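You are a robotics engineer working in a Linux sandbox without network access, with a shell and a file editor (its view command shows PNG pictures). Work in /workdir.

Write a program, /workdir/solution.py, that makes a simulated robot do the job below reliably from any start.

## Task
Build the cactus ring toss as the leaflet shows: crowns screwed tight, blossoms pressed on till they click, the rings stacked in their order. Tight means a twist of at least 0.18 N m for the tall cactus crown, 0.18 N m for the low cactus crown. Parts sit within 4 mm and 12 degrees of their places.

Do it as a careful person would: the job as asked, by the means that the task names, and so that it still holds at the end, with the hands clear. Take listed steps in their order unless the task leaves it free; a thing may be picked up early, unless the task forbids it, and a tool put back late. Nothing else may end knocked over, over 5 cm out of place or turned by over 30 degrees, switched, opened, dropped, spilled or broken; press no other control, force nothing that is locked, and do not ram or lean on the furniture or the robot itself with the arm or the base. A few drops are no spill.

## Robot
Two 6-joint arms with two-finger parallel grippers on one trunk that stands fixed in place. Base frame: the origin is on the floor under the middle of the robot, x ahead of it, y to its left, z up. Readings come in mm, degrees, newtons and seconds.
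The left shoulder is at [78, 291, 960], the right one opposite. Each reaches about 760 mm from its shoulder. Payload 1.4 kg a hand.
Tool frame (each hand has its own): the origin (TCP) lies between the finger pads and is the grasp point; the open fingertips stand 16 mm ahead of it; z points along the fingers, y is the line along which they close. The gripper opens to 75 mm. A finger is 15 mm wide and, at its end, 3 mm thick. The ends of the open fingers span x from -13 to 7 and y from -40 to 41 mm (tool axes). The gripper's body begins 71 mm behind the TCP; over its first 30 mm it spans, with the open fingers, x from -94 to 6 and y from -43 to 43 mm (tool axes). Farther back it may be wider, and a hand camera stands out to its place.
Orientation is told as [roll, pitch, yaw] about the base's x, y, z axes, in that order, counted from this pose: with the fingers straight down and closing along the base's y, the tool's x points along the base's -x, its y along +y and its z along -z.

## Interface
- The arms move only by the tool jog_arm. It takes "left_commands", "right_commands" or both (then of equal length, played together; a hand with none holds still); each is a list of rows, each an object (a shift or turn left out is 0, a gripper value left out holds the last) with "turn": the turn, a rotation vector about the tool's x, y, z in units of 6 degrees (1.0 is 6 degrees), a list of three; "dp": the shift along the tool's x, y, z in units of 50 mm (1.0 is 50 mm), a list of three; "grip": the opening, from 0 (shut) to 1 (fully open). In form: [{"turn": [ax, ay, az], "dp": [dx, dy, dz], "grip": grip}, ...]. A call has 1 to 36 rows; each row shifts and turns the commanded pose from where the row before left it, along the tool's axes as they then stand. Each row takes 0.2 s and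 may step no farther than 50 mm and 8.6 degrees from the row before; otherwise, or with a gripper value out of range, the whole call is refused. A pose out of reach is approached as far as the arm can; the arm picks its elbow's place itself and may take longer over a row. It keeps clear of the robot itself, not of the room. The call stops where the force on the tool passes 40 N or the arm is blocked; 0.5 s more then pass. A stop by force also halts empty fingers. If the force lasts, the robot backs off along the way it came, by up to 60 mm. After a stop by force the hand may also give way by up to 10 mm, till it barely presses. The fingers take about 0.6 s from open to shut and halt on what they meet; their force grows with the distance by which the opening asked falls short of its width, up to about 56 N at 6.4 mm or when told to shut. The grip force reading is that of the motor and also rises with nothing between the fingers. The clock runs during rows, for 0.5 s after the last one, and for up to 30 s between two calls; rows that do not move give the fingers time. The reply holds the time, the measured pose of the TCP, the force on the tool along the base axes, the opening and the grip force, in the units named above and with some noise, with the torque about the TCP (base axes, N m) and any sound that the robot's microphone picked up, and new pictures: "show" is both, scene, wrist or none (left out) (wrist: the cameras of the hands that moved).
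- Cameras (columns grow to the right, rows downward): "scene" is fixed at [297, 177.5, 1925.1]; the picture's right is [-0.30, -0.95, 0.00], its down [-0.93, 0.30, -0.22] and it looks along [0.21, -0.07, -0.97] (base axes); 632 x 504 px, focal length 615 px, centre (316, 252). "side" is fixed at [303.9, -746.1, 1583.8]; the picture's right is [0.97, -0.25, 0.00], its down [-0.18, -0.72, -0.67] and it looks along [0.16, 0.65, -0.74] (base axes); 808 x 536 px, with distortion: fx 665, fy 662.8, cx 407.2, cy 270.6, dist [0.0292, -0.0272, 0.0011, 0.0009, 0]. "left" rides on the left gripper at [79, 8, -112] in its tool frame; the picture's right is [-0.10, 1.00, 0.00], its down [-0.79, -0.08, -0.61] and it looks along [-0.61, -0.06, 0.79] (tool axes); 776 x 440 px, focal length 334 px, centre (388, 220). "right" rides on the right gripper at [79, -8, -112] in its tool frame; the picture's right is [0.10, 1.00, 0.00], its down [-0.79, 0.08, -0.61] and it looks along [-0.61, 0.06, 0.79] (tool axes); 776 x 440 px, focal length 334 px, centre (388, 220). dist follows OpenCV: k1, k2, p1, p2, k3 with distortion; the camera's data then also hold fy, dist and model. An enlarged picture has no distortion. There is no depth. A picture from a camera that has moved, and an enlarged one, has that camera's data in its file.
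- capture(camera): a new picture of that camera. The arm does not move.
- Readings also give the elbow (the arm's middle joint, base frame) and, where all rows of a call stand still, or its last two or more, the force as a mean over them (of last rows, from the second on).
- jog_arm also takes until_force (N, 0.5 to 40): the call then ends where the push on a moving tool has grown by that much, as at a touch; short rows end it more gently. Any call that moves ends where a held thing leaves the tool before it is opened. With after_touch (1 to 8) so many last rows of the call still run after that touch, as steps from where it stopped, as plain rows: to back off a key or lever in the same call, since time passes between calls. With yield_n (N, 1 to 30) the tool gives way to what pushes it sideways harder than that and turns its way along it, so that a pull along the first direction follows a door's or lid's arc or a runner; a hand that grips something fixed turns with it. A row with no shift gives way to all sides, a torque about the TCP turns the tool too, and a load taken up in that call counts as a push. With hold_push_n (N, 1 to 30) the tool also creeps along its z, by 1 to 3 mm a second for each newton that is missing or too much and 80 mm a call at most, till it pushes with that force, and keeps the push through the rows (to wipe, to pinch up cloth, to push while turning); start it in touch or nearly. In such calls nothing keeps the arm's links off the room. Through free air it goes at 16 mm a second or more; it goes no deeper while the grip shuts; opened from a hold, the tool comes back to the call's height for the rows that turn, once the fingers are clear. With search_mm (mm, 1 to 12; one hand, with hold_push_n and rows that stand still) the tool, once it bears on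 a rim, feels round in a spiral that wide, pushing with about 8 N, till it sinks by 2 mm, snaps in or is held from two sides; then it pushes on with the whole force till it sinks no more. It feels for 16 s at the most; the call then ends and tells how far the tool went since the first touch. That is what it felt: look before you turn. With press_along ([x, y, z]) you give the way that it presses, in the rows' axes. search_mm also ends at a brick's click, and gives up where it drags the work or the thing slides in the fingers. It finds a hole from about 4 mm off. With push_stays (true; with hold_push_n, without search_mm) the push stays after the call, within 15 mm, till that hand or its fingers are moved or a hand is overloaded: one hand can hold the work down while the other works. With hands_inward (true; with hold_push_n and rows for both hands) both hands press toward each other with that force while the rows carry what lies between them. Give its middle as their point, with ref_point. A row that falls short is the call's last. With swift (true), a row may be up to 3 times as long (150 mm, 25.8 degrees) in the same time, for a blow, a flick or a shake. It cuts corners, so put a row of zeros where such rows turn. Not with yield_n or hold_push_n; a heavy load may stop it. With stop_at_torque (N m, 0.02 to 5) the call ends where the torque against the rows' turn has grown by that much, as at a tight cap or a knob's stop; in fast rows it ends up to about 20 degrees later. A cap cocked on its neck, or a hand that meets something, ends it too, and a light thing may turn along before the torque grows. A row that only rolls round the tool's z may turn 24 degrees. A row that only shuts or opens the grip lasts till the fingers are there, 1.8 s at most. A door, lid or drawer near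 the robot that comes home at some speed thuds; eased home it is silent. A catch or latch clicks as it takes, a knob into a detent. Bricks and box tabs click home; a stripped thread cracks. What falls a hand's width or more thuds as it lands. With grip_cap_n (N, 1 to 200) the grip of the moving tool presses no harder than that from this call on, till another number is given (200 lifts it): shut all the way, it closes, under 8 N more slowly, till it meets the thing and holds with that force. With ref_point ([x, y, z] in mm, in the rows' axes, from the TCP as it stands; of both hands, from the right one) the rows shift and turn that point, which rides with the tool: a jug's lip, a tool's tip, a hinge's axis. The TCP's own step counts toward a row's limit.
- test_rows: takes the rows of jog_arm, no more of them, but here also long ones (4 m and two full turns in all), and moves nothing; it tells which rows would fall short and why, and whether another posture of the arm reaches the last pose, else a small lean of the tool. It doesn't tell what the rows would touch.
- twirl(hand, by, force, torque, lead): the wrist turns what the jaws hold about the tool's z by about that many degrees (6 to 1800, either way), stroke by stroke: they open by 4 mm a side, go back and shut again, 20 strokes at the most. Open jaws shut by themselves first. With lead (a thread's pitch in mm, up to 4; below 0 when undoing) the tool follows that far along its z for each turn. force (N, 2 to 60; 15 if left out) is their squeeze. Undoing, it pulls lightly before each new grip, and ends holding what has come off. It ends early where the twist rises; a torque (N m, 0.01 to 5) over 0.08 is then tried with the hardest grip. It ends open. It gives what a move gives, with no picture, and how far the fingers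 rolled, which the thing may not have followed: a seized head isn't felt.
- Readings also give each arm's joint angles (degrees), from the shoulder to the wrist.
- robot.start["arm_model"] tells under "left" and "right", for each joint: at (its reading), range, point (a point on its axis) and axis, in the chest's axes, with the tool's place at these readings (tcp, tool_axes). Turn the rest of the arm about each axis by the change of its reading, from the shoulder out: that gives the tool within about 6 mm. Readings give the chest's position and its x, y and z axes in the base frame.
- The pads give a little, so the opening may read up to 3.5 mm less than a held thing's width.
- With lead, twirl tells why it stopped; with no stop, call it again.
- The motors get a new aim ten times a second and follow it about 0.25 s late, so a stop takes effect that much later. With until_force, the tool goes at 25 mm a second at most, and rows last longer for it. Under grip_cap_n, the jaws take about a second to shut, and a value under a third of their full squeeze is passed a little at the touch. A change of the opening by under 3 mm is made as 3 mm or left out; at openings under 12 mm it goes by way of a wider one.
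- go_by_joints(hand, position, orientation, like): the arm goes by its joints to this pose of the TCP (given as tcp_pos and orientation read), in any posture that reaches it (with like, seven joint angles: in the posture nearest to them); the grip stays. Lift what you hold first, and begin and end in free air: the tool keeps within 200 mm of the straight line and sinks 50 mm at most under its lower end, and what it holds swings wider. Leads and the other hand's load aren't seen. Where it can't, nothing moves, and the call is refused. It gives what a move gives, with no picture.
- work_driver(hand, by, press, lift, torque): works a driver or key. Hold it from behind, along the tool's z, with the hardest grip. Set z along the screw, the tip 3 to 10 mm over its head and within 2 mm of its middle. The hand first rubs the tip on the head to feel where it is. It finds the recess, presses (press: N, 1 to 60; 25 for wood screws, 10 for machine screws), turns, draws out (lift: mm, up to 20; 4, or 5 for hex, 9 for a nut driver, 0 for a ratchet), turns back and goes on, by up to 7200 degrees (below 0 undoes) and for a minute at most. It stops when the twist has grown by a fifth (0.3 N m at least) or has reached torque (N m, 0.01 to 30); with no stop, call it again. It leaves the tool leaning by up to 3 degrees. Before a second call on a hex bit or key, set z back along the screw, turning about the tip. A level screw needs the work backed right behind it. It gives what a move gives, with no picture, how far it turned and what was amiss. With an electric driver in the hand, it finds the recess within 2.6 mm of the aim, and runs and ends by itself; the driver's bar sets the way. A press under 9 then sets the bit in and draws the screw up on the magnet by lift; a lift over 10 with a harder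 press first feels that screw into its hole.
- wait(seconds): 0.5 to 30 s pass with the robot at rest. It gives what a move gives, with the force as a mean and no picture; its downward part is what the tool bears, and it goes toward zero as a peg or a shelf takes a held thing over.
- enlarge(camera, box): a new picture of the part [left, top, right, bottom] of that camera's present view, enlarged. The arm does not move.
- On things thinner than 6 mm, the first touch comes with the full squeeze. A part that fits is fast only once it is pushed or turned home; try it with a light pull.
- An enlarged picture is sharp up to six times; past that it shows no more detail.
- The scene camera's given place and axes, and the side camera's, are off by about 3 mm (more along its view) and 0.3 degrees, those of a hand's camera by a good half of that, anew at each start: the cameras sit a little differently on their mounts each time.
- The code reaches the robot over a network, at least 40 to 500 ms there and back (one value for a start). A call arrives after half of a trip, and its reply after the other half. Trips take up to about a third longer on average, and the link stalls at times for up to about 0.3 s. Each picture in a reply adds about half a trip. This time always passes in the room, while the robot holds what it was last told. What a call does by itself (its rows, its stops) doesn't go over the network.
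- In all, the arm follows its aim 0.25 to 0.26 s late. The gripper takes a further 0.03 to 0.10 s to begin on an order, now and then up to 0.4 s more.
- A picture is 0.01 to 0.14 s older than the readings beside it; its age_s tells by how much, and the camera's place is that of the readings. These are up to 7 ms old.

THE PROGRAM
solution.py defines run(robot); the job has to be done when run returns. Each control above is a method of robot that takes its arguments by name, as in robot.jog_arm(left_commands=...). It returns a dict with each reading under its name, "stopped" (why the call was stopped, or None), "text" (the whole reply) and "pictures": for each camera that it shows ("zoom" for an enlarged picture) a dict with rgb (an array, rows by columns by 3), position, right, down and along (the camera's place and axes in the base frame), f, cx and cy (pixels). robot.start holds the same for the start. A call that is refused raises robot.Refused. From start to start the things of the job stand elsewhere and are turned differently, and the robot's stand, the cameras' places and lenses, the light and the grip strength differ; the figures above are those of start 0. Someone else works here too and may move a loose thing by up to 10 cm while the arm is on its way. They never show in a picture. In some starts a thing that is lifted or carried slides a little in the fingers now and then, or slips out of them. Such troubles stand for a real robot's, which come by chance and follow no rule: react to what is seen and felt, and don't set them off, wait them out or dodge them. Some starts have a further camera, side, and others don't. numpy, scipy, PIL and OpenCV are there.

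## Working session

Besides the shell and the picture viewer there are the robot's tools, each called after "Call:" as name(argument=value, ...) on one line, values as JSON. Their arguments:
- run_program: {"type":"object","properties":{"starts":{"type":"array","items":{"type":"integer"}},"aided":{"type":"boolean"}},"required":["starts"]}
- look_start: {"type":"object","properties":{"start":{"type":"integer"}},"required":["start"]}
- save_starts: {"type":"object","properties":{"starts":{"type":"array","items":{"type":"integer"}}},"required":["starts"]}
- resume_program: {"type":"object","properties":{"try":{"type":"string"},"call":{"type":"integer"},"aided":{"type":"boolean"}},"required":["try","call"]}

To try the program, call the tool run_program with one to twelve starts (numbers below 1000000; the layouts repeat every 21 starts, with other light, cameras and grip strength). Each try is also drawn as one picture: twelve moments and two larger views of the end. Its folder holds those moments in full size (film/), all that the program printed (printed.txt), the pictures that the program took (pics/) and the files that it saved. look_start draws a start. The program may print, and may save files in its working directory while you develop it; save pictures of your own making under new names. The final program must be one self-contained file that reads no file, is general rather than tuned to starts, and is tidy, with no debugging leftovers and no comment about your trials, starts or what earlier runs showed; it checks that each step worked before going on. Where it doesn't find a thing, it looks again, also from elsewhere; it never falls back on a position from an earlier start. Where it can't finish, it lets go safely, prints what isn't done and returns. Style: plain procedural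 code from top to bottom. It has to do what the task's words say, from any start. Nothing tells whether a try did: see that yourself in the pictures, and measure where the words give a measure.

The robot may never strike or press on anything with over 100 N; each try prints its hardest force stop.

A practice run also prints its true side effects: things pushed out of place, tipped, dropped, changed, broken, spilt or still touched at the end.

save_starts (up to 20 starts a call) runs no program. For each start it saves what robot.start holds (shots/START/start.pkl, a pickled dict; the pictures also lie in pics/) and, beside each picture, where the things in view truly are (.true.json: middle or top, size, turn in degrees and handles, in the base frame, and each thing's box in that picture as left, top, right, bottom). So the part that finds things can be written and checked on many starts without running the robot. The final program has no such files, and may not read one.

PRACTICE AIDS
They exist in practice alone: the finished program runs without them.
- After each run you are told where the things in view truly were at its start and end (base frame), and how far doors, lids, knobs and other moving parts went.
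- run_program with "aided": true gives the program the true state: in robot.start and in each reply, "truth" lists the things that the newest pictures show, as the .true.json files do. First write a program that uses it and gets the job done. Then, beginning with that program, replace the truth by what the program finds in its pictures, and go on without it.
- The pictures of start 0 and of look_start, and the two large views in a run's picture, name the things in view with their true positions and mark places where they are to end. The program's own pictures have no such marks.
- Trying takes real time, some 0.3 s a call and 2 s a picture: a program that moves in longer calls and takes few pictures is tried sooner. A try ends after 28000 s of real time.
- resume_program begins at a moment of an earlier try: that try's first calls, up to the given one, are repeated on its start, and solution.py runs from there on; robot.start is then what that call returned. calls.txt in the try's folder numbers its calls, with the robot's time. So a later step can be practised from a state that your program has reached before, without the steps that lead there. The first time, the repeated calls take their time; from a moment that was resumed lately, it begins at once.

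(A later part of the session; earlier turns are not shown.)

```bash
cd /workdir; cat src/p1_base.py src/p2_vision.py
```

```text
"""Build the cactus ring toss.

The scene camera and both hand cameras feed one map of the table, in which every thing is a solid model
fitted to its coloured outline. Each part is fetched with a planned grasp (set down and taken anew where
one grasp can't do it), lined up over its post under two cameras, put on, and checked.
Lengths are in mm, angles in degrees, poses are 4 x 4 matrices.
"""
import heapq

import cv2
import numpy as np
from scipy.optimize import least_squares
from scipy.sparse import csr_matrix
from scipy.sparse.csgraph import dijkstra
from scipy.spatial.transform import Rotation


class Record:
    """A bundle of named values."""

    def __init__(self, **fields):
        self.__dict__.update(fields)


class Trouble(Exception):
    """Something did not go as planned, so the step is begun afresh."""


world = Record()

# ---------------------------------------------------------------- poses

X, Y, Z = range(3)
DOWN = np.diag([-1.0, 1, -1, 1])
norm = np.linalg.norm
inverse = np.linalg.inv


def unit(v):
    return v / (norm(v, axis=-1, keepdims=True) + 1e-9)


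def shift(p):
    p = np.asarray(p, float)
    T = np.broadcast_to(np.eye(4), p.shape[:-1] + (4, 4)).copy()
    T[..., :3, 3] = p
    return T


def turn(axis, degrees):
    a = np.radians(degrees)
    T = shift(np.zeros(np.shape(a) + (3,)))
    i, j = (axis + 1) % 3, (axis + 2) % 3
    T[..., i, i] = T[..., j, j] = np.cos(a)
    T[..., j, i], T[..., i, j] = np.sin(a), -np.sin(a)
    return T


def tool(p, yaw, tilt, roll=0):
    """The tool at p, its fingers tilted from straight down towards the bearing yaw."""
    return shift(p) @ turn(Z, yaw) @ turn(Y, -np.asarray(tilt)) @ turn(Z, roll) @ DOWN


def raised(T, height):
    return shift(np.multiply.outer(height, [0, 0, 1])) @ T


def swung(T, centre, degrees):
    return shift(centre) @ turn(Z, degrees) @ shift(-centre) @ T


def placed(T, points):
    return points @ np.swapaxes(T[..., :3, :3], -1, -2) + T[..., None, :3, 3]


def local(T, points):
    return (points - T[:3, 3]) @ T[:3, :3]


def nudged(T, step):
    """T shifted by step[:3] and turned about its own origin by step[3:], both in world axes."""
    moved = shift(T[:3, 3] + step[:3])
    moved[:3, :3] = Rotation.from_rotvec(step[3:], degrees=True).as_matrix() @ T[:3, :3]
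    return moved


def gap(A, B):
    """The step that takes B to A."""
    return np.r_[A[:3, 3] - B[:3, 3], Rotation.from_matrix(A[:3, :3] @ B[:3, :3].T).as_rotvec(degrees=True)]


def bearing(v):
    return np.degrees(np.arctan2(v[..., 1], v[..., 0]))


def heading(degrees):
    return turn(Z, degrees)[..., :3, 0]


def wrapped(angle, period=360):
    return (angle + period / 2) % period - period / 2


def combinations(*axes):
    return [a.ravel() for a in np.meshgrid(*axes, indexing='ij')]


# ---------------------------------------------------------------- the things, as signed distances

OTHER, TABLE, GREEN, LIME, WOOD, YELLOW, ORANGE, RED, PINK, BLUE, WHITE = range(11)
TALL_POST, MID_POST, PEG = -105.5, 15.0, 130.0
BOARD_TOP, RACK_TOP, STUD = 24.0, 12.0, 14


# Points on a finger's inner face, with a little to spare, in tool axes.
PAD = np.array([[x, 0, z] for z in range(16, -41, -4) for x in np.linspace(9, 0.9 * z - 21, 9)])


def span(a, b):
    return np.sqrt(a * a + b * b)


def corner(a, b):
    return np.minimum(np.maximum(a, b), 0) + span(np.maximum(a, 0), np.maximum(b, 0))


def column(across, z, low, high):
    return corner(across, np.abs(z - (low + high) / 2) - (high - low) / 2)


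def plate(x, y, z, half_x, half_y, rounding, height):
    return column(corner(np.abs(x) - half_x + rounding, np.abs(y) - half_y + rounding) - rounding, z, 0, height)


def drum(radius, height):
    return lambda x, y, z: column(span(x, y) - radius, z, 0, height)


def dome(radius, height, cap):
    def shape(x, y, z):
        bulge = np.cbrt((span(x, y) / radius) ** 3 + (np.maximum(z - height + cap, 0) / cap) ** 3)
        return corner((bulge - 1) * radius, -z)
    return shape


def ring_shape(x, y, z):
    return corner(np.abs(span(x, y) - 25) - 1.2, np.abs(z - 5.5) - 2.7) - 2.8


def limb_shape(x, y, z):
    aside = corner(x - 30, 30 - z) - 18
    tube = np.sqrt(aside ** 2 + y ** 2 + np.maximum(z - 52, 0) ** 2) - 10
    return np.minimum(column(span(x, y) - 16.3, z, 0, 25.3), np.maximum(tube, 8 - x))


def board_shape(x, y, z):
    distance = np.minimum(plate(x, y, z, 179.8, 61.8, 41, BOARD_TOP), column(span(x - PEG, y) - 5, z, 5, 45))
    for post, top in ((TALL_POST, 136), (MID_POST, 88)):
        distance = np.minimum(distance, column(np.maximum(np.abs(x - post), np.abs(y)) - 6, z, 5, top))
    return distance


def rack_shape(x, y, z):
    pegs = span(np.minimum(np.abs(x), np.abs(np.abs(x) - 70)), y) - 4.5
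    return np.minimum(plate(x, y, z, 99.5, 55, 5, RACK_TOP), column(pegs, z, 5, 40))


def slope(shape, points):
    steps = np.vstack([np.eye(3), -np.eye(3)]) * 0.3
    values = shape(*np.moveaxis(points[:, None] + steps, -1, 0))
    return unit(values[:, :3] - values[:, 3:])


def spread(points, count):
    """That many of the points, evenly spaced."""
    chosen, distance = [0], norm(points - points[0], axis=1)
    while len(chosen) < count:
        chosen.append(distance.argmax())
        distance = np.minimum(distance, norm(points - points[chosen[-1]], axis=1))
    return points[chosen]


def round_grips(radius, holds, axis=np.eye(4), spins=np.arange(0, 360, 15)):
    """Tool poses (in the part's frame) that close across a round section, with the width held and a drawback.

    Each hold gives the height on the axis, how far ahead of the TCP the pads touch there, and its drawback.
    """
    hold, spin, tilt = combinations(range(len(holds)), spins, np.arange(-126, 127, 6))
    height, ahead, drawback = np.array(holds)[hold].T
    poses = axis @ tool(np.outer(height, [0, 0, 1]), spin, tilt) @ shift(np.outer(ahead, [-0.15, 0, -1]))
    return poses, np.full(len(poses), 2.0 * radius), drawback


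def kind(name, colour, shape, rests, grips=(), pins=(), size=70, fine=1.8):
    """A kind of thing: its colour and shape, how it can lie on a level top and how it can be gripped."""
    grid = np.arange(-size, size, fine)
    points = np.column_stack(combinations(grid, grid[np.abs(grid) < 70], grid[(grid > -3) & (grid < 140)]))
    points = points[np.abs(shape(*points.T) + fine / 4) < fine / 2]
    normals = slope(shape, points)
    skin = points - normals * shape(*points.T)[:, None]
    middle = (skin.min(0) + skin.max(0)) / 2

    grips = [np.concatenate(values) for values in zip(*grips)] or [None] * 3
    if shape is limb_shape:
        # The fingers must shut on what they aim at, and not on something thicker beside it.
        free = [shape(*placed(T, np.vstack([PAD + [0, half, 0], PAD - [0, half, 0]])).T).min() > 0
                for T, half in zip(grips[0], grips[1] / 2 + 0.8)]
        grips = [values[free] for values in grips]
        # At a pinch the hub's flat faces can be taken askew: the part then turns to suit the fingers.
        poses, widths, drawbacks = (values[grips[1] == 26] for values in grips)
        for lean in shift([0, 0, 7]) @ turn(X, [-14, 14]) @ shift([0, 0, -7]):
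            grips = [np.concatenate(pair) for pair in zip(grips, (poses @ lean, widths, drawbacks + 9))]

    def solid(x, y, z):
        distance = shape(x, y, z)
        for at, top in pins:
            distance = np.minimum(distance, column(span(x - at, y) - 4, z, 5, top))
        return distance

    return Record(name=name, colour=colour, shape=shape, solid=solid, skin=skin, middle=middle, height=skin[:, 2].max(),
                  round=colour != WOOD and shape is not limb_shape,
                  half=skin.max(0) - middle + [0, 0, 15 * bool(pins)],
                  radius=norm(skin - middle, axis=1).max(), sparse=spread(skin, 40),
                  probes=(skin - 1.5 * normals)[::max(1, len(skin) // 300)],
                  rests=[raised(R, -placed(R, skin)[:, 2].min()) for R in rests],
                  grips=grips[0], widths=grips[1], drawbacks=grips[2])


def all_kinds():
    upright, lying = np.eye(4), turn(Y, 90)
    ribs, around = np.arange(15, 360, 30), np.arange(0, 360, 15)
    limb_rests = [turn(Y, 8) @ turn(X, 90), turn(Y, 8) @ turn(X, -90), turn(Y, 12), upright]
    limb_grips = [round_grips(10, [(44, 3, 0.4), (44, 8, 0.8), (44, 11.5, 2)], shift([48, 0, 0]), np.r_[around, 82, 98, 262, 278]),
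                  round_grips(10, [(0, 3, 0.6), (0, 8, 1.5)], shift([42.7, 0, 17.3]) @ turn(Y, 45)),
                  round_grips(10, [(0, 3, 0.2), (0, 8, 0.6), (0, 11.5, 2)], shift([29, 0, 12]) @ turn(Y, 90)),
                  round_grips(16.5, [(13, 4, 0), (13, 9, 0.6)], spins=[-15, 15, 165, 195]),
                  round_grips(13, [(0, 4, 2), (0, 9, 2)], shift([-5, 0, 12.6]) @ turn(Y, 90), [90, 270])]
    kinds = [
        kind('board', WOOD, board_shape, [upright], pins=((TALL_POST, 150), (MID_POST, 102)), size=186, fine=5),
        kind('rack', WOOD, rack_shape, [upright], size=106, fine=3.5),
        kind('long trunk', GREEN, drum(16.1, 40), [upright, lying],
             [round_grips(16.5, [(20, 4, 0.1), (29, 3, 0), (33, 9, 1.5)], spins=ribs)]),
        kind('short trunk', GREEN, drum(16.1, 22), [upright, lying],
             [round_grips(16.5, [(14, 4, 0), (13, 9, 0.5)], spins=ribs)]),
        kind('cactus arm', GREEN, limb_shape, limb_rests, limb_grips),
        kind('tall crown', GREEN, dome(16.6, 58, 21), [lying, upright],
             [round_grips(16.5, [(22, 4, 0), (34, 4, 0.2)])], [(0, 65)]),
        kind('low crown', GREEN, dome(16.5, 34, 21), [lying, upright],
             [round_grips(16.5, [(14, 4, 0), (14, 9, 0.5)])], [(0, 41)]),
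        kind('barrel', LIME, dome(17.9, 64, 18.5), [upright, lying], [round_grips(18.5, [(28, 3, 0), (42, 3, 0.1), (45, 9, 1.5)])])]
    for name, colour in (('pink', PINK), ('yellow', YELLOW)):
        kinds.append(kind(name + ' blossom', colour, drum(12.3, 10), [upright], [round_grips(12, [(9.5, 9, 0)])]))
    for name, colour in (('red', RED), ('orange', ORANGE), ('white', WHITE), ('blue', BLUE)):
        kinds.append(kind(name + ' ring', colour, ring_shape, [upright], [round_grips(29, [(9.5, 9, 0)])]))
    return {k.name: k for k in kinds}


KINDS = all_kinds()
NUMBERS = {'long trunk': 2, 'cactus arm': 3}

# How far a pose may stray from what is expected of it: x, y, z and turns about them.
FIXED = np.full(6, 1e-3)
RESTING = np.array([30, 30, 0.5, 1, 1, 30])
LEVEL = np.array([30, 30, 0.1, 0.05, 0.05, 30])
LEANING = np.array([30, 30, 8, 20, 20, 30])
MOUNTED = np.array([0.5, 0.5, 1, 0.7, 0.7, 2])
IN_HAND = np.array([3, 3, 3, 2.5, 2.5, 2.5])
ON_POST = np.array([1, 1, 4, 2, 2, 4])
LANDMARK = np.array([1, 1, 0.5, 1, 1, 1.5])
UNCALIBRATED = np.array([15, 15, 15, 5, 5, 5])
CALIBRATED = np.array([2, 2, 2, 0.3, 0.3, 0.3])


def posed(T, play, **fields):
    """A thing or camera at T, which is expected to be there within the given play."""
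    return Record(T=T.copy(), expected=T.copy(), play=play, **fields)


def new_thing(what, T, play):
    """A thing on the map. Where the board or a hand carries it, seat is its pose on that carrier."""
    return posed(T, play, kind=what, carrier=None, seat=None, score=1.0, usual=1.0)


def family(what):
    return what.name.split()[-1]


def middle_of(thing):
    return placed(thing.T, thing.kind.middle[None])[0]


def loose_parts():
    return [t for t in world.things if not t.carrier and t.kind.grips is not None]


def assembly():
    """The board and what has been put on it."""
    return [world.board] + [t for t in world.things if t.carrier is world.board]


def with_landmarks(things):
    """These things, and copies of all others, which steady a fit without the map being changed by it."""
    return things + [new_thing(t.kind, t.T, LANDMARK) for t in world.things if t not in things]


# ---------------------------------------------------------------- pictures

HUES = ((WOOD, 245, 300, 0.19), (GREEN, 185, 231, 0.45), (LIME, 231, 258, 0.5), (YELLOW, 258, 277, 0.56),
        (YELLOW, 258, 284, 0.85), (ORANGE, 292, 325, 0.55), (ORANGE, 284, 325, 0.85), (RED, 340, 375, 0.55),
        (PINK, 18, 55, 0.25), (BLUE, 115, 170, 0.45))


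def square(size):
    return np.ones((size, size), np.uint8)


def sample(image, xy, how=cv2.INTER_LINEAR):
    xy = xy.astype(np.float32)
    return cv2.remap(image, xy[..., 0], xy[..., 1], how)


def filled(mask):
    contours = cv2.findContours(mask.astype(np.uint8), cv2.RETR_EXTERNAL, cv2.CHAIN_APPROX_SIMPLE)[0]
    return cv2.drawContours(np.zeros(mask.shape, np.uint8), contours, -1, 1, -1) > 0


def colour_labels(rgb, camera):
    """Name each pixel's colour, judged against the table's own tint in this camera."""
    logs = np.log(cv2.GaussianBlur(rgb, (0, 0), 0.8).astype(np.float32) + 4)
    u, v, light = logs[..., 0] - logs[..., 1], logs[..., 2] - logs[..., 1], logs[..., 1]
    vivid = ((u < -0.4) & ((v < -0.15) | (v > 0.3)) | (u > 0.9)) & (light > 3.2)
    vivid = cv2.morphologyEx(vivid.astype(np.uint8), cv2.MORPH_OPEN, square(5))
    top = cv2.dilate(vivid, square(31)) > cv2.dilate(vivid, square(13))
    top &= (u > 0.06) & (u < 0.36) & (np.abs(v) < 0.18) & (light > 4)
    tints = world.tints.setdefault(camera, [])
    if top.sum() > 1500 and len(tints) < 7:  # the first pictures are those that show most of the table
        tints.append([np.median(u[top]), np.median(v[top])])
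    u0, v0 = np.median(tints, axis=0) if tints else (0.2, 0.0)
    u, v = u - u0, v - v0
    strength, hue = np.hypot(u, v), np.degrees(np.arctan2(v, u))
    labels = np.where((strength < 0.16) & (u > -0.105) & (light > 3.5), TABLE, OTHER).astype(np.uint8)
    table = (labels == TABLE).astype(np.float32)
    level = (cv2.blur(table * light, (61, 61)) + 0.05) / (cv2.blur(table, (61, 61)) + 0.01)
    labels[(u <= -0.105) & (u > -0.42) & (np.abs(v) < 0.2) & (light > level - 0.12)] = WHITE
    for colour, low, high, least in HUES:
        labels[((hue - low) % 360 < high - low) & (strength > least) & (light > 2.6)] = colour
    if camera == 'scene':
        # From afar the yellow blossom is as pale as wood, but it is small and bright.
        count, patches, boxes, _ = cv2.connectedComponentsWithStats(np.isin(labels, (WOOD, YELLOW)).astype(np.uint8))
        bright = (np.abs(hue + 89) < 8) & (strength > 0.36) & (light > level - 0.15)
        small = (np.bincount(patches[bright], minlength=count) > 0.25 * boxes[:, 4]) & (boxes[:, 2:4].max(1) < 80)
        labels[small[patches]] = YELLOW
    labels[filled(labels == GREEN) & (labels == OTHER)] = GREEN
    for petals in (PINK, YELLOW):
        labels[filled(labels == petals)] = petals
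    return labels


def camera_pose(picture):
    T = shift(picture['position'])
    T[:3, :3] = Rotation.from_matrix(np.column_stack([picture[k] for k in ('right', 'down', 'along')])).as_matrix()
    return T


def new_view(picture, camera, eye):
    labels = colour_labels(picture['rgb'], camera)
    return Record(camera=camera, eye=eye, rgb=picture['rgb'], labels=labels, outlines={}, f=picture['f'],
< truncated lines 368-464 >
            keep[near[thing][::1 + len(near[thing]) // (400 if colour == WOOD else 110)]] = True
        for thing, index in near.items():
            index = index[keep[index]]
            if len(index) > 4:
                miss, points = graze(thing, origin, d[index])
                least[index] = np.minimum(least[index], miss)
                tried.append((thing, index, miss, points))
        for thing, index, miss, points in tried:
            own = (miss <= least[index]) & (miss < gate)
            if thing.play is ON_POST or thing.play is MOUNTED:
                # The post cuts a notch into the outline of a part that sits on it.
                off_axis = unit(np.cross(d[index], thing.T[:3, 2])) @ (origin - thing.T[:3, 3])
                own &= (np.abs(off_axis) > 10) | (miss > -0.7) | (beyond[index] != WOOD)
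            index, miss, points = index[own], miss[own], points[own]
            own = ~covered(view, things, d[index], beyond[index], placed(thing.T, points))
            index, miss, points = index[own], miss[own], points[own]
            if len(index) > 4:
                out = slope(thing.kind.shape, points) @ thing.T[:3, :3].T
                out = unit(out - d[index] * (out * d[index]).sum(1, keepdims=True))
                points = placed(thing.T, points)
                found.append(Record(thing=thing, miss=miss, points=points, out=out, beyond=beyond[index],
                                    facing=((out @ view.eye.T[:3, :2]) * normals[index]).sum(1) > 0.5,
                                    pixel=norm(points - origin, axis=1) / view.f))
    return found


def fit(views, things, scales=(6, 4, 2.5, 1.5, 1, 0.6, 0.5), eyes=True, focus=None):
    """Move the things, and the cameras too, till the models agree with the outlines, above all near the focus."""
    nodes = list(things) + (list({id(v.eye): v.eye for v in views}.values()) if eyes else [])
    slots = {node: np.arange(6 * i, 6 * i + 6) for i, node in enumerate(nodes)}
    for scale in scales:
        ties = np.eye(6 * len(nodes))
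        for thing in (t for t in things if t.carrier):
            thing.expected = thing.carrier.T @ thing.seat
            if thing.carrier in slots:
                lever = np.radians(np.cross(np.eye(3), thing.T[:3, 3] - thing.carrier.T[:3, 3])).T
                ties[np.ix_(slots[thing], slots[thing.carrier])] = -np.eye(6) - np.pad(lever, ((0, 3), (3, 0)))
        springs = ties.T * np.concatenate([node.play ** -2.0 for node in nodes])
        H, pull = springs @ ties, springs @ np.concatenate([gap(node.T, node.expected) for node in nodes])
        for view in views:
            for m in matches(view, things, 3 * scale + 3):
                # An edge against the dark may be that of a shadow, on the table or on the thing itself.
                shady = (m.beyond == OTHER) & ((m.points[:, 2] < world.table + 5) | (m.miss < -0.3 * m.pixel - 0.2))
                weight = np.where(shady, 0.15, 1) * m.facing
                weight /= (1 + m.miss ** 2 / (scale ** 2 + m.pixel ** 2)) ** 2
                if focus is not None:
                    weight /= 1 + (norm(m.points - focus, axis=1) / 60) ** 2
                weight /= (0.04 + 0.25 * m.pixel ** 2 + 0.1 * scale ** 2) * (1 + weight.sum() / 25)
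                movers = [(m.thing, -1)] + [(view.eye, 1)] * eyes
                J = np.hstack([sign * np.hstack([m.out, np.radians(np.cross(m.points - node.T[:3, 3], m.out))])
                               for node, sign in movers])
                if m.thing.kind.round:
                    J[:, 3:6] -= np.outer(J[:, 3:6] @ m.thing.T[:3, 2], m.thing.T[:3, 2])
                # The outline as a whole may come out a little fat or thin.
                swell, firmness = J.T @ weight, weight.sum() + 1 / (0.04 + 0.25 * m.pixel.mean() ** 2)
                slot = np.concatenate([slots[node] for node, _ in movers])
                H[np.ix_(slot, slot)] += J.T @ (J * weight[:, None]) - np.outer(swell, swell) / firmness
                pull[slot] += J.T @ (weight * m.miss) - swell * (weight @ m.miss) / firmness
        steps = -np.linalg.solve(H, pull)
        for node, slot in slots.items():
            node.T, node.firmness = nudged(node.T, steps[slot]), H[np.ix_(slot, slot)]
    for thing in things:
        thing.expected = nudged(thing.expected, gap(thing.T, thing.expected) * (thing.play > 5))


def spill(view, thing, rivals):
    """The share of the thing's rim past which its colour goes on, with no rival to account for it."""
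    origin, middle = view.eye.T[:3, 3], middle_of(thing)
    grid = np.linspace(-1, 1, 24) * (thing.kind.radius + 10)
    points = middle + np.column_stack(combinations(grid, grid)) @ np.linalg.svd((middle - origin)[None])[2][1:]
    d = unit(points - origin)
    miss = graze(thing, origin, d)[0] - 1.5 - 1.5 * norm(middle - origin) / view.f
    rim = (miss > 0) & (miss < thing.kind.radius / 5)
    d = d[rim & (seen_labels(view, points) == thing.kind.colour)]
    for rival in rivals:
        d = d[graze(rival, origin, d)[0] > 3] if len(d) else d
    return len(d) / (rim.sum() + 1)


def cover(view, thing):
    """The shares of the thing's place in the picture that show its colour, and that show bare ground."""
    labels = seen_labels(view, placed(thing.T, thing.kind.probes))
    own = labels == thing.kind.colour
    return own.mean(), np.mean(~own & ((labels == TABLE) | (labels == WOOD)))


def sharpness(view, thing):
    return 1 / (0.5 + norm(middle_of(thing) - view.eye.T[:3, 3]) / view.f)


def best_views(views, thing):
    """The four views that show the thing best, each from another place."""
    ranked = sorted(views, key=lambda v: sum(cover(v, thing)) ** 3 * sharpness(v, thing))
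    last = {v.eye: v for v in ranked}
    return [v for v in ranked[::-1] if last[v.eye] is v][:4]


def agreement(views, thing, glimpse=0.15):
    """How well the pictures bear the thing out (0 to 1), and how much of it they show (in whole views)."""
    colour = thing.kind.colour
    ground = (TABLE,) if colour == WOOD else (TABLE, WOOD)
    rivals = [t for t in world.things if t.kind.colour == colour and t is not thing]
    total = shown = weights = 0.0
    for view in views:
        own, bare = cover(view, thing)
        if own + bare < glimpse:
            continue
        close = 0.0
        for m in matches(view, rivals + [thing], 8):
            if m.thing is thing:
                hit = m.facing / (1 + (m.miss ** 2 / (1 + 2 * m.pixel ** 2)) ** 2)
                stray = np.isin(m.beyond, ground) | (colour == WOOD) & (m.beyond == OTHER) & (m.miss < -3)
                stray &= (colour != WHITE) | (m.miss > -1)  # white in the shade passes for the table
                close = hit.sum() / (np.maximum(hit, stray).sum() + 1)
        weight = (own + bare) ** 2 * sharpness(view, thing)
        if thing.kind.name.endswith('crown'):
            pin = placed(thing.T, np.array([[0, 0, thing.kind.height + 3]]))
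            close *= 1 - 0.15 * (seen_labels(view, pin)[0] == TABLE)
        total += weight * close * own / (own + bare) * (1 - spill(view, thing, rivals))
        weights += weight
        shown += own + bare
    return total / (weights + 1e-9), shown


# ---------------------------------------------------------------- finding things

PART_COLOURS = (GREEN, LIME, YELLOW, ORANGE, RED, PINK, BLUE, WHITE)
ANY_WAY = shift(np.zeros((500, 3)))
ANY_WAY[:, :3, :3] = Rotation.random(500, 1).as_matrix()


def ground_under(point):
    for thing in world.things:
        if thing.kind.colour == WOOD and thing.kind.shape(*local(thing.T, point)[:2], 6.0) < 0:
            return world.table + (BOARD_TOP if thing is world.board else RACK_TOP)
    return world.table


def explained(view, colour):
    mask = np.zeros(view.labels.shape, np.uint8)
    for thing in world.things:
        if thing.kind.colour == colour:
            paint(mask, view, placed(thing.T, thing.kind.skin[::7]), 4 + thing.kind.radius / 25)
    return mask


def guesses(view, seed, what, poses, count):
    """Slide the kind's silhouette over the picture near the seed, in each pose; the best fits first."""
    cells, cell = 80, max(2.4, what.radius / 22)
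    origin = view.eye.T[:3, 3]
    axes = np.linalg.svd((seed - origin)[None])[2][1:]
    window = seed + (np.moveaxis(np.indices((cells, cells)), 0, -1) - cells // 2) * cell @ axes
    labels = seen_labels(view, window)
    own = labels == what.colour
    fresh = own & (sample(explained(view, what.colour), pixels(view, window), cv2.INTER_NEAREST) == 0)
    bare = ~own & ((labels == TABLE) | (labels == WOOD))
    spectra = np.fft.rfft2(np.array([fresh + 0.3 * (own & ~fresh) - 1.0 * bare, fresh], np.float32))
    slide = np.fft.fftfreq(cells, 1 / cells)
    allowed = np.hypot(*np.meshgrid(slide, slide)) * cell < min(what.radius + 5, 130)
    found = []
    for T in poses:
        points = (what.skin - what.middle) @ T[:3, :3].T
        body = np.zeros((cells, cells), np.uint8)
        body[tuple(np.round(points @ axes.T / cell).astype(int).T + cells // 2)] = 1
        rim = cv2.dilate(body, square(5)) - body
        both = np.fft.rfft2(np.array([body, rim], np.float32)).conj()
        scores = np.fft.irfft2(spectra[0] * both[0] - spectra[1] * both[1]) * allowed / body.sum()
        i, j = np.unravel_index(scores.argmax(), scores.shape)
        towards = seed + np.array([slide[i], slide[j]]) * cell @ axes - origin
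        z = (world.table if what.colour == WOOD else ground_under(origin + towards)) - points[:, 2].min()
        middle = origin + towards * (z - origin[2]) / min(towards[2], -1)
        found.append((scores[i, j], shift(middle - placed(T, what.middle[None])[0]) @ T))
    best = []
    for score, T in sorted(found, key=lambda f: -f[0]):
        if len(best) < count and all(norm(gap(T, U)[3:]) > 25 for _, U in best):
            best.append((score, T))
    return best


def merit(thing):
    """A small model can hide inside a big thing's outline, so size counts too."""
    return thing.score + thing.kind.radius / 300


def identify(views, view, seed, kinds):
    """The thing of these kinds that best explains the blob at the seed, judged in all the views."""
    def tried(what, T, play):
        thing = new_thing(what, T, play)
        fit(views, [thing], (4, 2.5, 1.5, 1, 0.6), eyes=False)
        thing.score, thing.shown = agreement(views, thing)
        thing.score -= 0.04 * (play is LEANING)
        return thing

    starts = []
    for what in kinds:
        for rest in what.rests:
            level = rest[2, 2] ** 2 > 0.999 and what.name not in ('board', 'rack', 'cactus arm')
            poses = turn(Z, np.arange(0, 360, 360 if level else 10)) @ rest
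            starts += [(score + what.radius / 300, what, T) for score, T in guesses(view, seed, what, poses, 4)]
    starts.sort(key=lambda s: -s[0])
    starts = [s for s in starts[:12] if s[0] > max(0.15, starts[0][0] - 0.25)]
    if not starts:
        return None
    views = best_views(views, new_thing(*starts[0][1:], RESTING))
    found = [tried(what, T, LEVEL if what.colour == WOOD else RESTING) for _, what, T in starts]
    best, limb = max(found, key=merit), KINDS['cactus arm']
    if best.score < 0.88 and best.kind.colour != WOOD:
        found += [tried(t.kind, t.T, LEANING) for t in sorted(found, key=merit)[-3:]]
        if limb in kinds and max(t.score for t in found) < 0.85:
            found += [tried(limb, T, LEANING) for _, T in guesses(view, seed, limb, ANY_WAY, 12)]
    return max(found, key=merit)


def on_table(point):
    """Whether a part could be there: before the robot, within reason, and not on the leaflet."""
    inside = 120 < point[0] < 950 and abs(point[1]) < 750
    return inside and all(fence.kind.solid(*local(fence.T, point)) > 0 for fence in world.fences)


def blobs(view, colour):
    """Points on the table where the view shows this colour and the map has nothing to account for it."""
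    mask = ((view.labels == colour) & (explained(view, colour) == 0)).astype(np.uint8)
    mask = cv2.morphologyEx(mask, cv2.MORPH_CLOSE, square(3))
    depth = cv2.distanceTransform(mask, cv2.DIST_L2, 3)
    least, most = (14, 80) if colour == WOOD else (6, 32) if colour in (GREEN, LIME) else (2.5, 17)
    _, patches, boxes, _ = cv2.connectedComponentsWithStats(mask)
    seeds = []
    for _ in range(60):
        _, width, _, xy = cv2.minMaxLoc(depth)
        if width < 1.3 or len(seeds) > 11:
            break
        point = at_height(view, np.array([xy], float), world.table + 12)[0]
        scale = view.f / norm(point - view.eye.T[:3, 3])
        patch = patches[xy[1], xy[0]]
        if colour == WHITE and not 30 < boxes[patch, 2:4].max() / scale < 130:
            depth[patches == patch] = 0
            continue
        cv2.circle(depth, xy, int(max(2 * width, (100 if colour == WOOD else 30) * scale, 8)), 0, -1)
        around = point + heading(np.arange(0, 360, 10)) * (110 if colour == WOOD else 50)
        whole = colour == WOOD or view is world.overview or np.mean([in_picture(view, p) for p in around]) > 0.85
        if least < width / scale < most and scale > 0.35 and whole and on_table(point):
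            if np.mean(seen_labels(view, around) == TABLE) > 0.2 or ground_under(point) > world.table:
                seeds.append(point)
    return seeds


def lacking(colour, sure):
    """The kinds of this colour of which the map holds too few for sure."""
    found = [t.kind for t in world.things if t.score > sure or t.carrier]
    return [k for k in KINDS.values() if k.colour == colour and found.count(k) < NUMBERS.get(k.name, 1)]


def discover(views, colours=PART_COLOURS):
    """Add to the map what the views show and it lacks."""
    for colour in colours:
        for view in views:
            for seed in blobs(view, colour):
                kinds = lacking(colour, 0.9 if colour == GREEN else 0.7)
                near = [t for t in world.things if t.kind.colour == colour]
                if kinds and all(graze(t, view.eye.T[:3, 3], rays(view, pixels(view, seed[None])))[0] > 2 for t in near):
                    thing = identify(views, view, seed, kinds)
                    if thing and thing.score > (0.4 if colour == GREEN else 0.55) and thing.shown > 0.45:
                        thing.usual = 1.0 if all(v.camera == 'scene' for v in views) else None
                        admit(thing)


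def admit(thing):
    """Put a thing on the map, unless a better one fills its room or is the only one of its kind."""
    def clash(other):
        same = other.kind is thing.kind and thing.kind.colour != GREEN
        return same or np.mean(other.kind.shape(*local(other.T, placed(thing.T, thing.kind.probes)).T) < -2) > 0.15

    rivals = [t for t in world.things if clash(t)]
    if all(not t.carrier and merit(t) < merit(thing) for t in rivals):
        world.things = [t for t in world.things if t not in rivals] + [thing]
        if thing.kind.name == 'board':
            world.board = thing
```

```bash
cd /workdir; sed -n 58,165p src/p2_vision.py
```

```text
def new_view(picture, camera, eye):
    labels = colour_labels(picture['rgb'], camera)
    return Record(camera=camera, eye=eye, rgb=picture['rgb'], labels=labels, outlines={}, f=picture['f'],
                  centre=np.array([picture['cx'], picture['cy']]) - 0.5)


def pixels(view, points):
    p = local(view.eye.T, points)
    return np.clip(view.centre + view.f * p[..., :2] / np.maximum(p[..., 2:], 1), -9999, 9999)


def in_picture(view, point, border=0.0):
    return (np.abs(pixels(view, point[None])[0] / view.rgb.shape[1::-1] - 0.5) < 0.5 - border).all()


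def rays(view, xy):
    return unit(np.column_stack([(xy - view.centre) / view.f, np.ones(len(xy))])) @ view.eye.T[:3, :3].T


def at_height(view, xy, z):
    origin, d = view.eye.T[:3, 3], rays(view, xy)
    return origin + d * (z - origin[2]) / np.minimum(d[:, 2:], -1e-3)


def seen_labels(view, points):
    """The colours seen at these points; OTHER where the picture doesn't tell."""
    xy = pixels(view, points).reshape(-1, points.shape[-2], 2)
    return sample(view.labels, xy, cv2.INTER_NEAREST).reshape(points.shape[:-1])


def paint(mask, view, centres, radii):
    depths = local(view.eye.T, centres)[:, 2]
    for xy, radius, depth in zip(pixels(view, centres), np.broadcast_to(radii, depths.shape), depths):
        if depth > 1.5 * radius:
            cv2.circle(mask, (int(xy[0]), int(xy[1])), int(radius * view.f / depth + 1), 1, -1)


def outline(view, colour):
    """Edge points of a colour to a fraction of a pixel, their outward normals and the colour outside."""
    if colour not in view.outlines:
        mask = cv2.morphologyEx((view.labels == colour).astype(np.uint8), cv2.MORPH_OPEN, square(3))
        contours = [c[::2, 0] for c in cv2.findContours(mask, cv2.RETR_LIST, cv2.CHAIN_APPROX_NONE)[0] if len(c) > 14]
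        xy = np.vstack(contours + [np.zeros((0, 2), int)])[:30000]
        xy = xy[((xy > 4) & (xy < np.array(mask.shape[::-1]) - 5)).all(1)]
        if len(xy) == 0:
            view.outlines[colour] = xy, xy, np.zeros(0, int)
            return view.outlines[colour]
        soft = cv2.GaussianBlur(mask.astype(np.float32), (0, 0), 1.6)
        x, y = xy.T
        normals = unit(np.column_stack([soft[y, x - 1] - soft[y, x + 1], soft[y - 1, x] - soft[y + 1, x]]))
        across = xy[:, None] + normals[:, None] * np.arange(-2.5, 3.6, 0.5)[:, None]
        tones = sample(view.rgb.astype(np.float32), across)
        tones -= 0.8 * tones.mean(2, keepdims=True)
        inner, outer = tones[:, :2].mean(1, keepdims=True), tones[:, -2:].mean(1, keepdims=True)
        share = ((tones - outer) * (inner - outer)).sum(2) / (((inner - outer) ** 2).sum(2) + 1e-6)
        edge = 0.5 * np.clip(share, 0, 1).sum(1) - 2.75
        beyond = sample(view.labels, across[:, -1:], cv2.INTER_NEAREST)[:, 0]
        view.outlines[colour] = xy + normals * edge[:, None], normals, beyond
    return view.outlines[colour]


# ---------------------------------------------------------------- fitting models to outlines

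def graze(thing, origin, directions):
    """By how much each ray misses the thing (below 0: cuts into it), and where it comes nearest."""
    what = thing.kind
    start, d = local(thing.T, origin), directions @ thing.T[:3, :3]
    along = d @ (what.middle - start)
    offsets = np.linspace(-what.radius, what.radius, 40 if what.colour == WOOD else 14)
    for _ in range(4):
        tried = along[:, None] + offsets
        distance = what.shape(*(start[i] + tried * d[:, i:i + 1] for i in range(3)))
        best = np.arange(len(d)), distance.argmin(1)
        along, offsets = tried[best], np.linspace(-1, 1, 7) * (offsets[1] - offsets[0])
    return distance[best], start + along[:, None] * d


def covered(view, things, directions, beyond, points):
    """Which of these outline points are where a part of another colour stands before them."""
    origin, hidden = view.eye.T[:3, 3], np.zeros(len(points), bool)
    for thing in (t for t in things if t.kind.colour != WOOD):
        index = np.flatnonzero(beyond == thing.kind.colour)
        if len(index):
            miss, nearest = graze(thing, origin, directions[index])
            lead = ((points[index] - placed(thing.T, nearest)) * directions[index]).sum(1)
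            hidden[index] |= (miss < 4) & (lead > 0)
    return hidden


def matches(view, things, gate):
    """For each thing, the outline points that lie nearer to it than to any other of its colour."""
    origin, found = view.eye.T[:3, 3], []
    for colour in {t.kind.colour for t in things}:
        xy, normals, beyond = outline(view, colour)
        d, least, tried = rays(view, xy), np.full(len(xy), np.inf), []
        keep = np.zeros(len(xy), bool)
        near = {}
        for thing in (t for t in things if t.kind.colour == colour):
            to = middle_of(thing) - origin
            near[thing] = np.flatnonzero((d @ to > 20) & (to @ to - (d @ to) ** 2 < (thing.kind.radius + gate) ** 2))
            keep[near[thing][::1 + len(near[thing]) // (400 if colour == WOOD else 110)]] = True
        for thing, index in near.items():
            index = index[keep[index]]
            if len(index) > 4:
                miss, points = graze(thing, origin, d[index])
                least[index] = np.minimum(least[index], miss)
```

```bash
cd /workdir; cat src/p4_look.py
```

```text
# ---------------------------------------------------------------- looking

SIGHT = np.array([-0.34, 0, 0.94])  # the middle of what a hand camera sees past the fingers, in tool axes


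def hide_arms(view, skip=None):
    """Blank out whatever the arms cover in a picture."""
    mask = np.zeros(view.labels.shape, np.uint8)
    for arm in world.arms:
        centres, radii = balls(arm, arm.q[None], arm.opening, load=False)
        if arm is not skip:
            paint(mask, view, centres[0], radii + (3 if arm.calibrated else 15))
            continue
        for side in (1, -1):
            wedge = np.array([[7, 0, 16], [-6, 0, 16], [7, 4, 16], [7, 25, -52], [-94, 0, -50], [7, 0, -60]])
            wedge = (wedge + [0, arm.opening / 2, 0]) * [1, side, 1]
            xy = pixels(view, placed(view.eye.T @ inverse(arm.mount), wedge)).astype(np.int32)
            cv2.fillConvexPoly(mask, cv2.convexHull(xy), 1)
        mask[int(view.centre[1] + 0.3 * view.f):] = 1
    view.labels[(cv2.dilate(mask, square(9)) > 0) & np.isin(view.labels, (TABLE, WHITE))] = OTHER
    return view


def box_around(view, point):
    """The part of a whole picture that shows about 300 mm across, around the point."""
    size = np.array(view.rgb.shape[1::-1])
    part = size * min(0.5, 300 * view.f / norm(point - view.eye.T[:3, 3]) / size[0])
    start = np.clip(pixels(view, point[None])[0] - part / 2, 0, size - part)
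    return [int(v) for v in (*start, *(start + part))]


def scene_view(point=None):
    """A picture from the scene camera, enlarged around the point if one is given."""
    if point is None:
        picture = world.robot.capture(camera='scene')['pictures']['scene']
    else:
        picture = world.robot.enlarge(camera='scene', box=box_around(world.overview, point))['pictures']['zoom']
    return hide_arms(new_view(picture, 'scene', world.scene_eye))


def look_closer(views, point):
    """Put an enlarged picture of the point before these views, unless one of them is that already."""
    if not any(in_picture(view, point, 0.17) for view in views if view is not world.overview):
        views.insert(0, scene_view(point))


def hand_view(arm, point=None):
    """A picture from the hand's camera, enlarged around the point if one is given."""
    if point is None:
        picture = world.robot.capture(camera=arm.name)['pictures'][arm.name]
    else:
        whole = world.robot.start['pictures'][arm.name]
        lens = Record(eye=Record(T=tool_at(arm, arm.q) @ arm.mount), f=whole['f'], rgb=whole['rgb'],
                      centre=np.array([whole['cx'], whole['cy']]))
        picture = world.robot.enlarge(camera=arm.name, box=box_around(lens, point))['pictures']['zoom']
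    follow_motors(arm, camera_pose(picture) @ inverse(arm.given_mount))
    eye = posed(inverse(arm.drift) @ tool_at(arm, arm.q) @ arm.mount, CALIBRATED if arm.calibrated else UNCALIBRATED)
    view = hide_arms(new_view(picture, arm.name, eye), skip=arm)
    view.q = arm.q
    return view


def trust_eye(arm, view):
    """From now on reckon the hand's place from where the fit has put its camera."""
    arm.drift = view.eye.T @ inverse(view.eye.expected)


def aim_camera(arm, target, yaw, tilt, distance, partner):
    """Bring the hand's camera to see the target, as nearly from the wished side and distance as may be.

    partner: postures of the other arm that must stay free. Tells whether a place was found.
    """
    turns, tips, steps = combinations(np.arange(-48, 49, 12), np.arange(-20, 21, 10), [0, 60, 130, 220, 330])
    poses = tool([0, 0, 0], yaw + turns, tilt + tips - 20)
    sight = poses[:, :3, :3] @ SIGHT
    eyes = target - (distance + steps)[:, None] * sight
    q = joints_for(arm, shift(eyes - poses[:, :3, :3] @ arm.mount[:3, 3]) @ poses)
    cost = (turns / 25) ** 2 + np.abs(tips) / 15 + steps / 150
    usable = np.flatnonzero(leeway(q) > 5)
    if len(usable):
        lines = target - sight[usable, None] * np.arange(40, 260, 8.0)[:, None]
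        centres, radii = balls(other(arm), partner[:1], other(arm).opening, load=False)
        free = (norm(lines[:, :, None] - centres[0, radii > 8], axis=-1) - radii[radii > 8]).min((1, 2))
        things = [t for t in world.things if t is not other(arm).held]
        cost[usable] += 3 * (np.minimum(free, room(lines, np.zeros(lines.shape[1]), things)) < 12)
        free = clearance(arm, q[usable], arm.opening, enough=60.0, partner=partner)
        usable = usable[free > (20 if arm.calibrated else 50)]
    for goal in q[usable[np.argsort(cost[usable])[:24:3]]]:
        if route(arm, goal) is not None:
            travel(arm, goal)
            return True
    return False


def bring_round(view):
    """Turn a camera whose direction is known only roughly till the map falls on the right colours."""
    points = np.vstack([placed(t.T, t.kind.probes[::2 if t.kind.colour == WOOD else 15]) for t in world.things])
    colours = np.concatenate([[t.kind.colour] * len(t.kind.probes[::2 if t.kind.colour == WOOD else 15])
                              for t in world.things])
    grid = np.arange(-9, 9.1, 1.5)
    turns = Rotation.from_rotvec(np.column_stack(combinations(grid, grid, grid[2:-2:2])), degrees=True).as_matrix()
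    p = local(view.eye.T, points) @ turns
    xy = view.centre + view.f * p[..., :2] / np.maximum(p[..., 2:], 1)
    scores = np.zeros(len(turns))
    for colour in set(colours) - {WHITE}:
        merit = (view.labels == colour) - 0.4 * (view.labels == TABLE)
        scores += sample(cv2.GaussianBlur(merit.astype(np.float32), (0, 0), 4), xy[:, colours == colour]).sum(1)
    view.eye.T[:3, :3] = view.eye.T[:3, :3] @ turns[scores.argmax()]


def fit_arm(arm, views):
    """Find the joint offsets, the shoulder's place and the camera's seat that explain these views."""
    def adopt(x):
        arm.offsets, arm.base, arm.mount = x[:6], nudged(arm.shoulder, np.r_[x[6:11], 0]), nudged(arm.given_mount, x[11:])

    def misfit(x):
        adopt(x)
        eyes = tool_at(arm, np.array([v.q for v in views])) @ arm.mount
        misses = np.array([w @ gap(eye, v.eye.T) for w, eye, v in zip(whiten, eyes, views)])
        return np.r_[(misses / np.sqrt(1 + norm(misses, axis=1, keepdims=True) / 4)).ravel(), x / leeways]

    leeways = np.array([2.5] * 6 + [15, 8, 8, 0.4, 1] + [1.8] * 3 + [0.2] * 3)
    slack = np.diag([0.15] * 3 + [0.003] * 3)
    whiten = [np.linalg.cholesky(inverse(inverse(v.eye.firmness) + slack)).T for v in views]
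    adopt(least_squares(misfit, np.zeros(17), x_scale=leeways).x)
    arm.calibrated = True
    for view in views:
        view.eye.T = tool_at(arm, view.q) @ arm.mount
        view.eye.expected, view.eye.play = view.eye.T.copy(), CALIBRATED


def face_board(views):
    """The board's outline is the same both ways round; its posts tell which way it lies."""
    posts = np.array([[x, 0, z] for x, top in ((TALL_POST, 130), (MID_POST, 84)) for z in range(40, top, 5)])
    ways = [world.board.T, world.board.T @ turn(Z, 180)]
    shown = [np.concatenate([seen_labels(v, placed(T, posts)) for v in views]) for T in ways]
    world.board.T = ways[np.argmax([np.sum(s == WOOD) - 2 * np.isin(s, (TABLE, WHITE)).sum() for s in shown])]
    world.board.expected = world.board.T.copy()


def find_leaflet(views):
    """Box in the broad patch behind the board where no camera has seen the bare table."""
    centre = world.board.T[:3, 3]
    x, y = np.meshgrid(np.arange(70, 250, 4.0), np.arange(-520, 520, 4.0), indexing='ij')
    points = centre + np.stack([x, y, 0 * x], -1)
    labels = np.array([seen_labels(view, points) for view in views])
    paper, bare = (labels == WHITE).sum(0), (labels == TABLE).sum(0)
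    covered = cv2.morphologyEx((paper > 1.5 * bare).astype(np.uint8), cv2.MORPH_CLOSE, square(9))
    covered = cv2.morphologyEx(covered, cv2.MORPH_OPEN, np.ones((7, 21), np.uint8))
    _, patches, boxes, _ = cv2.connectedComponentsWithStats(covered)
    lean, front, middle, half = 0.0, 85.0, 0.0, 220.0
    if len(boxes) > 1:
        patch = patches == 1 + boxes[1:, 4].argmax()
        across = np.flatnonzero(patch.any(0))
        side, edge = y[0, across], x[patch.argmax(0)[across], 0]
        lean = np.median((edge[len(edge) // 2:][:len(edge) // 2] - edge[:len(edge) // 2]) / (4 * (len(edge) // 2)))
        front = np.percentile(edge - lean * side, 30)
        foot = side[edge - lean * side < front + 14]
        middle, half = (foot.min() + foot.max()) / 2, np.ptp(foot) / 2 + 6

    def shape(a, b, c):
        return box_distance(a - 0.15 * c - 110, b, c - 150, [114, half, 150])

    T = shift(centre + [front + lean * middle, middle, 0]) @ turn(Z, -np.degrees(np.arctan(lean)))
    box = Record(solid=shape, middle=np.array([130, 0, 150]), half=np.array([140, half, 150]))
    world.fences = [new_thing(box, T, FIXED)]


def review(views, things, least=0.7):
    """Fit these things to fresh views, and strike those from the map that the views don't bear out."""
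    fit(views, with_landmarks(things), (3, 1.5, 0.8, 0.5))
    for thing in things:
        score, shown = agreement(best_views(views, thing), thing)
        if shown > 0.5 and thing is not world.board:
            thing.score = score
            if score < (least if thing.kind.colour == GREEN else 0.5):
                world.things.remove(thing)


def follow_board(views):
    """Find the board again, should it have been shifted; what is on it goes along."""
    board = world.board
    fit(views, assembly(), (5, 3, 1.5, 0.8), eyes=False)
    if agreement(views, board)[0] < 0.6:
        world.things.remove(board)
        found = identify(views, views[-1], board.T[:3, 3] + [0, 0, 12], [board.kind])
        world.things.append(board)
        if found and found.score > agreement(views, board)[0]:
            board.T = found.T @ turn(Z, 180 * (found.T[:3, 0] @ board.T[:3, 0] < 0))
            for thing in assembly()[1:]:
                thing.T = board.T @ thing.seat


def survey():
    """With the arms aside, bring the map up to date from the scene camera. Gives the views taken."""
    for arm in sorted(world.arms, key=lambda a: -tool_at(a, a.q)[2, 3]):
        park(arm)
    world.overview = scene_view()
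    views, doubtful = [world.overview], []
    if world.board:
        follow_board(views)
    for thing in (t for t in world.things if t is not world.board and not t.carrier):
        score, shown = agreement([world.overview], thing)
        thing.usual = score if thing.usual is None else thing.usual  # from above, part of it may be hidden for good
        if shown > 0.5 and score < min(0.6, 0.7 * thing.usual):
            doubtful.append(thing)
            look_closer(views, middle_of(thing))
    if doubtful:
        review(views, doubtful)
    discover(views, [WOOD])
    for colour in PART_COLOURS:
        for seed in blobs(world.overview, colour) if lacking(colour, 0.7) else []:
            look_closer(views, seed)
    discover(views)
    return views


def look_about(arm):
    """Hand pictures of the arm's half of the table from many postures."""
    views = []
    for x, y, yaw, tilt, distance in ((-110, 380, 45, 35, 320), (60, 330, 5, 55, 400), (-170, 200, 0, 22, 330),
                                      (0, 60, -20, 60, 330), (-20, 170, -85, 42, 330), (-190, -40, -75, 38, 320),
                                      (0, 150, 25, 45, 330)):
        target = np.r_[world.back + [x - 70, y * arm.side], world.table]
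        if aim_camera(arm, target, yaw * arm.side, tilt, distance, other(arm).q[None]):
            views.append(hand_view(arm))
    park(arm)
    return views


def look_for(arm, part):
    """Strike a part and its doubtful neighbours from the map, and search that place with the hand's camera."""
    point, views = middle_of(part), []
    doubtful = [t for t in loose_parts() if t.kind.colour == part.kind.colour and t.score < 0.85]
    known = [t for t in world.things if t is not part and (t not in doubtful or norm(middle_of(t) - point) > 80)]
    for aside in (0, 35 * arm.side, -35 * arm.side):
        if aim_camera(arm, point, bearing(point - arm.base[:3, 3]) + aside, 55, 270, other(arm).q[None]):
            views.insert(0, hand_view(arm))
            world.things = list(known)
            fit(views[:1], with_landmarks([]))
            discover(views, [part.kind.colour])
            if any(t.kind is part.kind and t.score > 0.85 for t in world.things if t not in known):
                return
    if not views:
        world.things = known


def get_bearings():
    """Map the table and learn how the arms and their cameras really stand."""
    above = survey()
    if world.board is None:
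        for view in (view for arm in world.arms for view in look_about(arm)):
            discover([view], [WOOD])
        above = survey()
    if world.board is None:
        raise Trouble('the board is not to be seen')
    world.board.play = np.array([30, 30, 100, 0.05, 0.05, 30])
    fit(above, [world.board], eyes=False)
    rise = world.board.T[2, 3] - world.table
    world.table += rise
    world.board.play, world.board.expected = LEVEL, world.board.T.copy()
    for thing in world.things:
        thing.expected[2, 3] += rise * (thing is not world.board)
    fit(above, world.things, eyes=False)
    world.back = world.board.T[:2, 3] + [70, 0]
    world.fences = [new_thing(world.board.kind, world.board.T @ turn(Z, 180), FIXED)]
    own = [look_about(arm) for arm in world.arms]
    views = own[0] + own[1]
    for view in views:
        bring_round(view)
        fit([view], [new_thing(t.kind, t.T, FIXED) for t in world.things], (12, 8, 6, 4, 3, 2, 1.5, 1))
    face_board(views)
    for arm, its in zip(world.arms, own):
        fit_arm(arm, its)
    world.scene_eye.play = np.array([3, 3, 4, 0.3, 0.3, 0.3])
    for last in (False, True):
        find_leaflet(above[-1:] + views)
        review(above + views, list(world.things), least=0.85 if last else 0.75)
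        discover(above + views, (WOOD,) + PART_COLOURS)
        for view in views:
            view.eye.play = UNCALIBRATED
        fit(above + views, world.things, (3, 2, 1, 0.6, 0.5))
        for arm, its in zip(world.arms, own):
            fit_arm(arm, its)
    world.scene_eye.expected, world.scene_eye.play = world.scene_eye.T.copy(), FIXED
    for thing in world.things:
        thing.usual = None
    world.board.score, world.home = 1.0, world.board.T[:3, 3].copy()
    world.field = cv2.convexHull(np.vstack([placed(t.T, t.kind.sparse)[:, :2] for t in world.things]).astype(np.float32))


def set_up(robot):
    world.__dict__.update(robot=robot, things=[], board=None, fences=[], tints={}, reply=robot.start,
                          dice=np.random.default_rng(0), mishaps=0)
    world.arms = [new_arm('left', 1), new_arm('right', -1)]
    world.table = world.arms[0].shoulder[2, 3] - 240
    world.back = np.array([520.0, 0.0])
    world.scene_eye = posed(camera_pose(robot.start['pictures']['scene']), FIXED)
```

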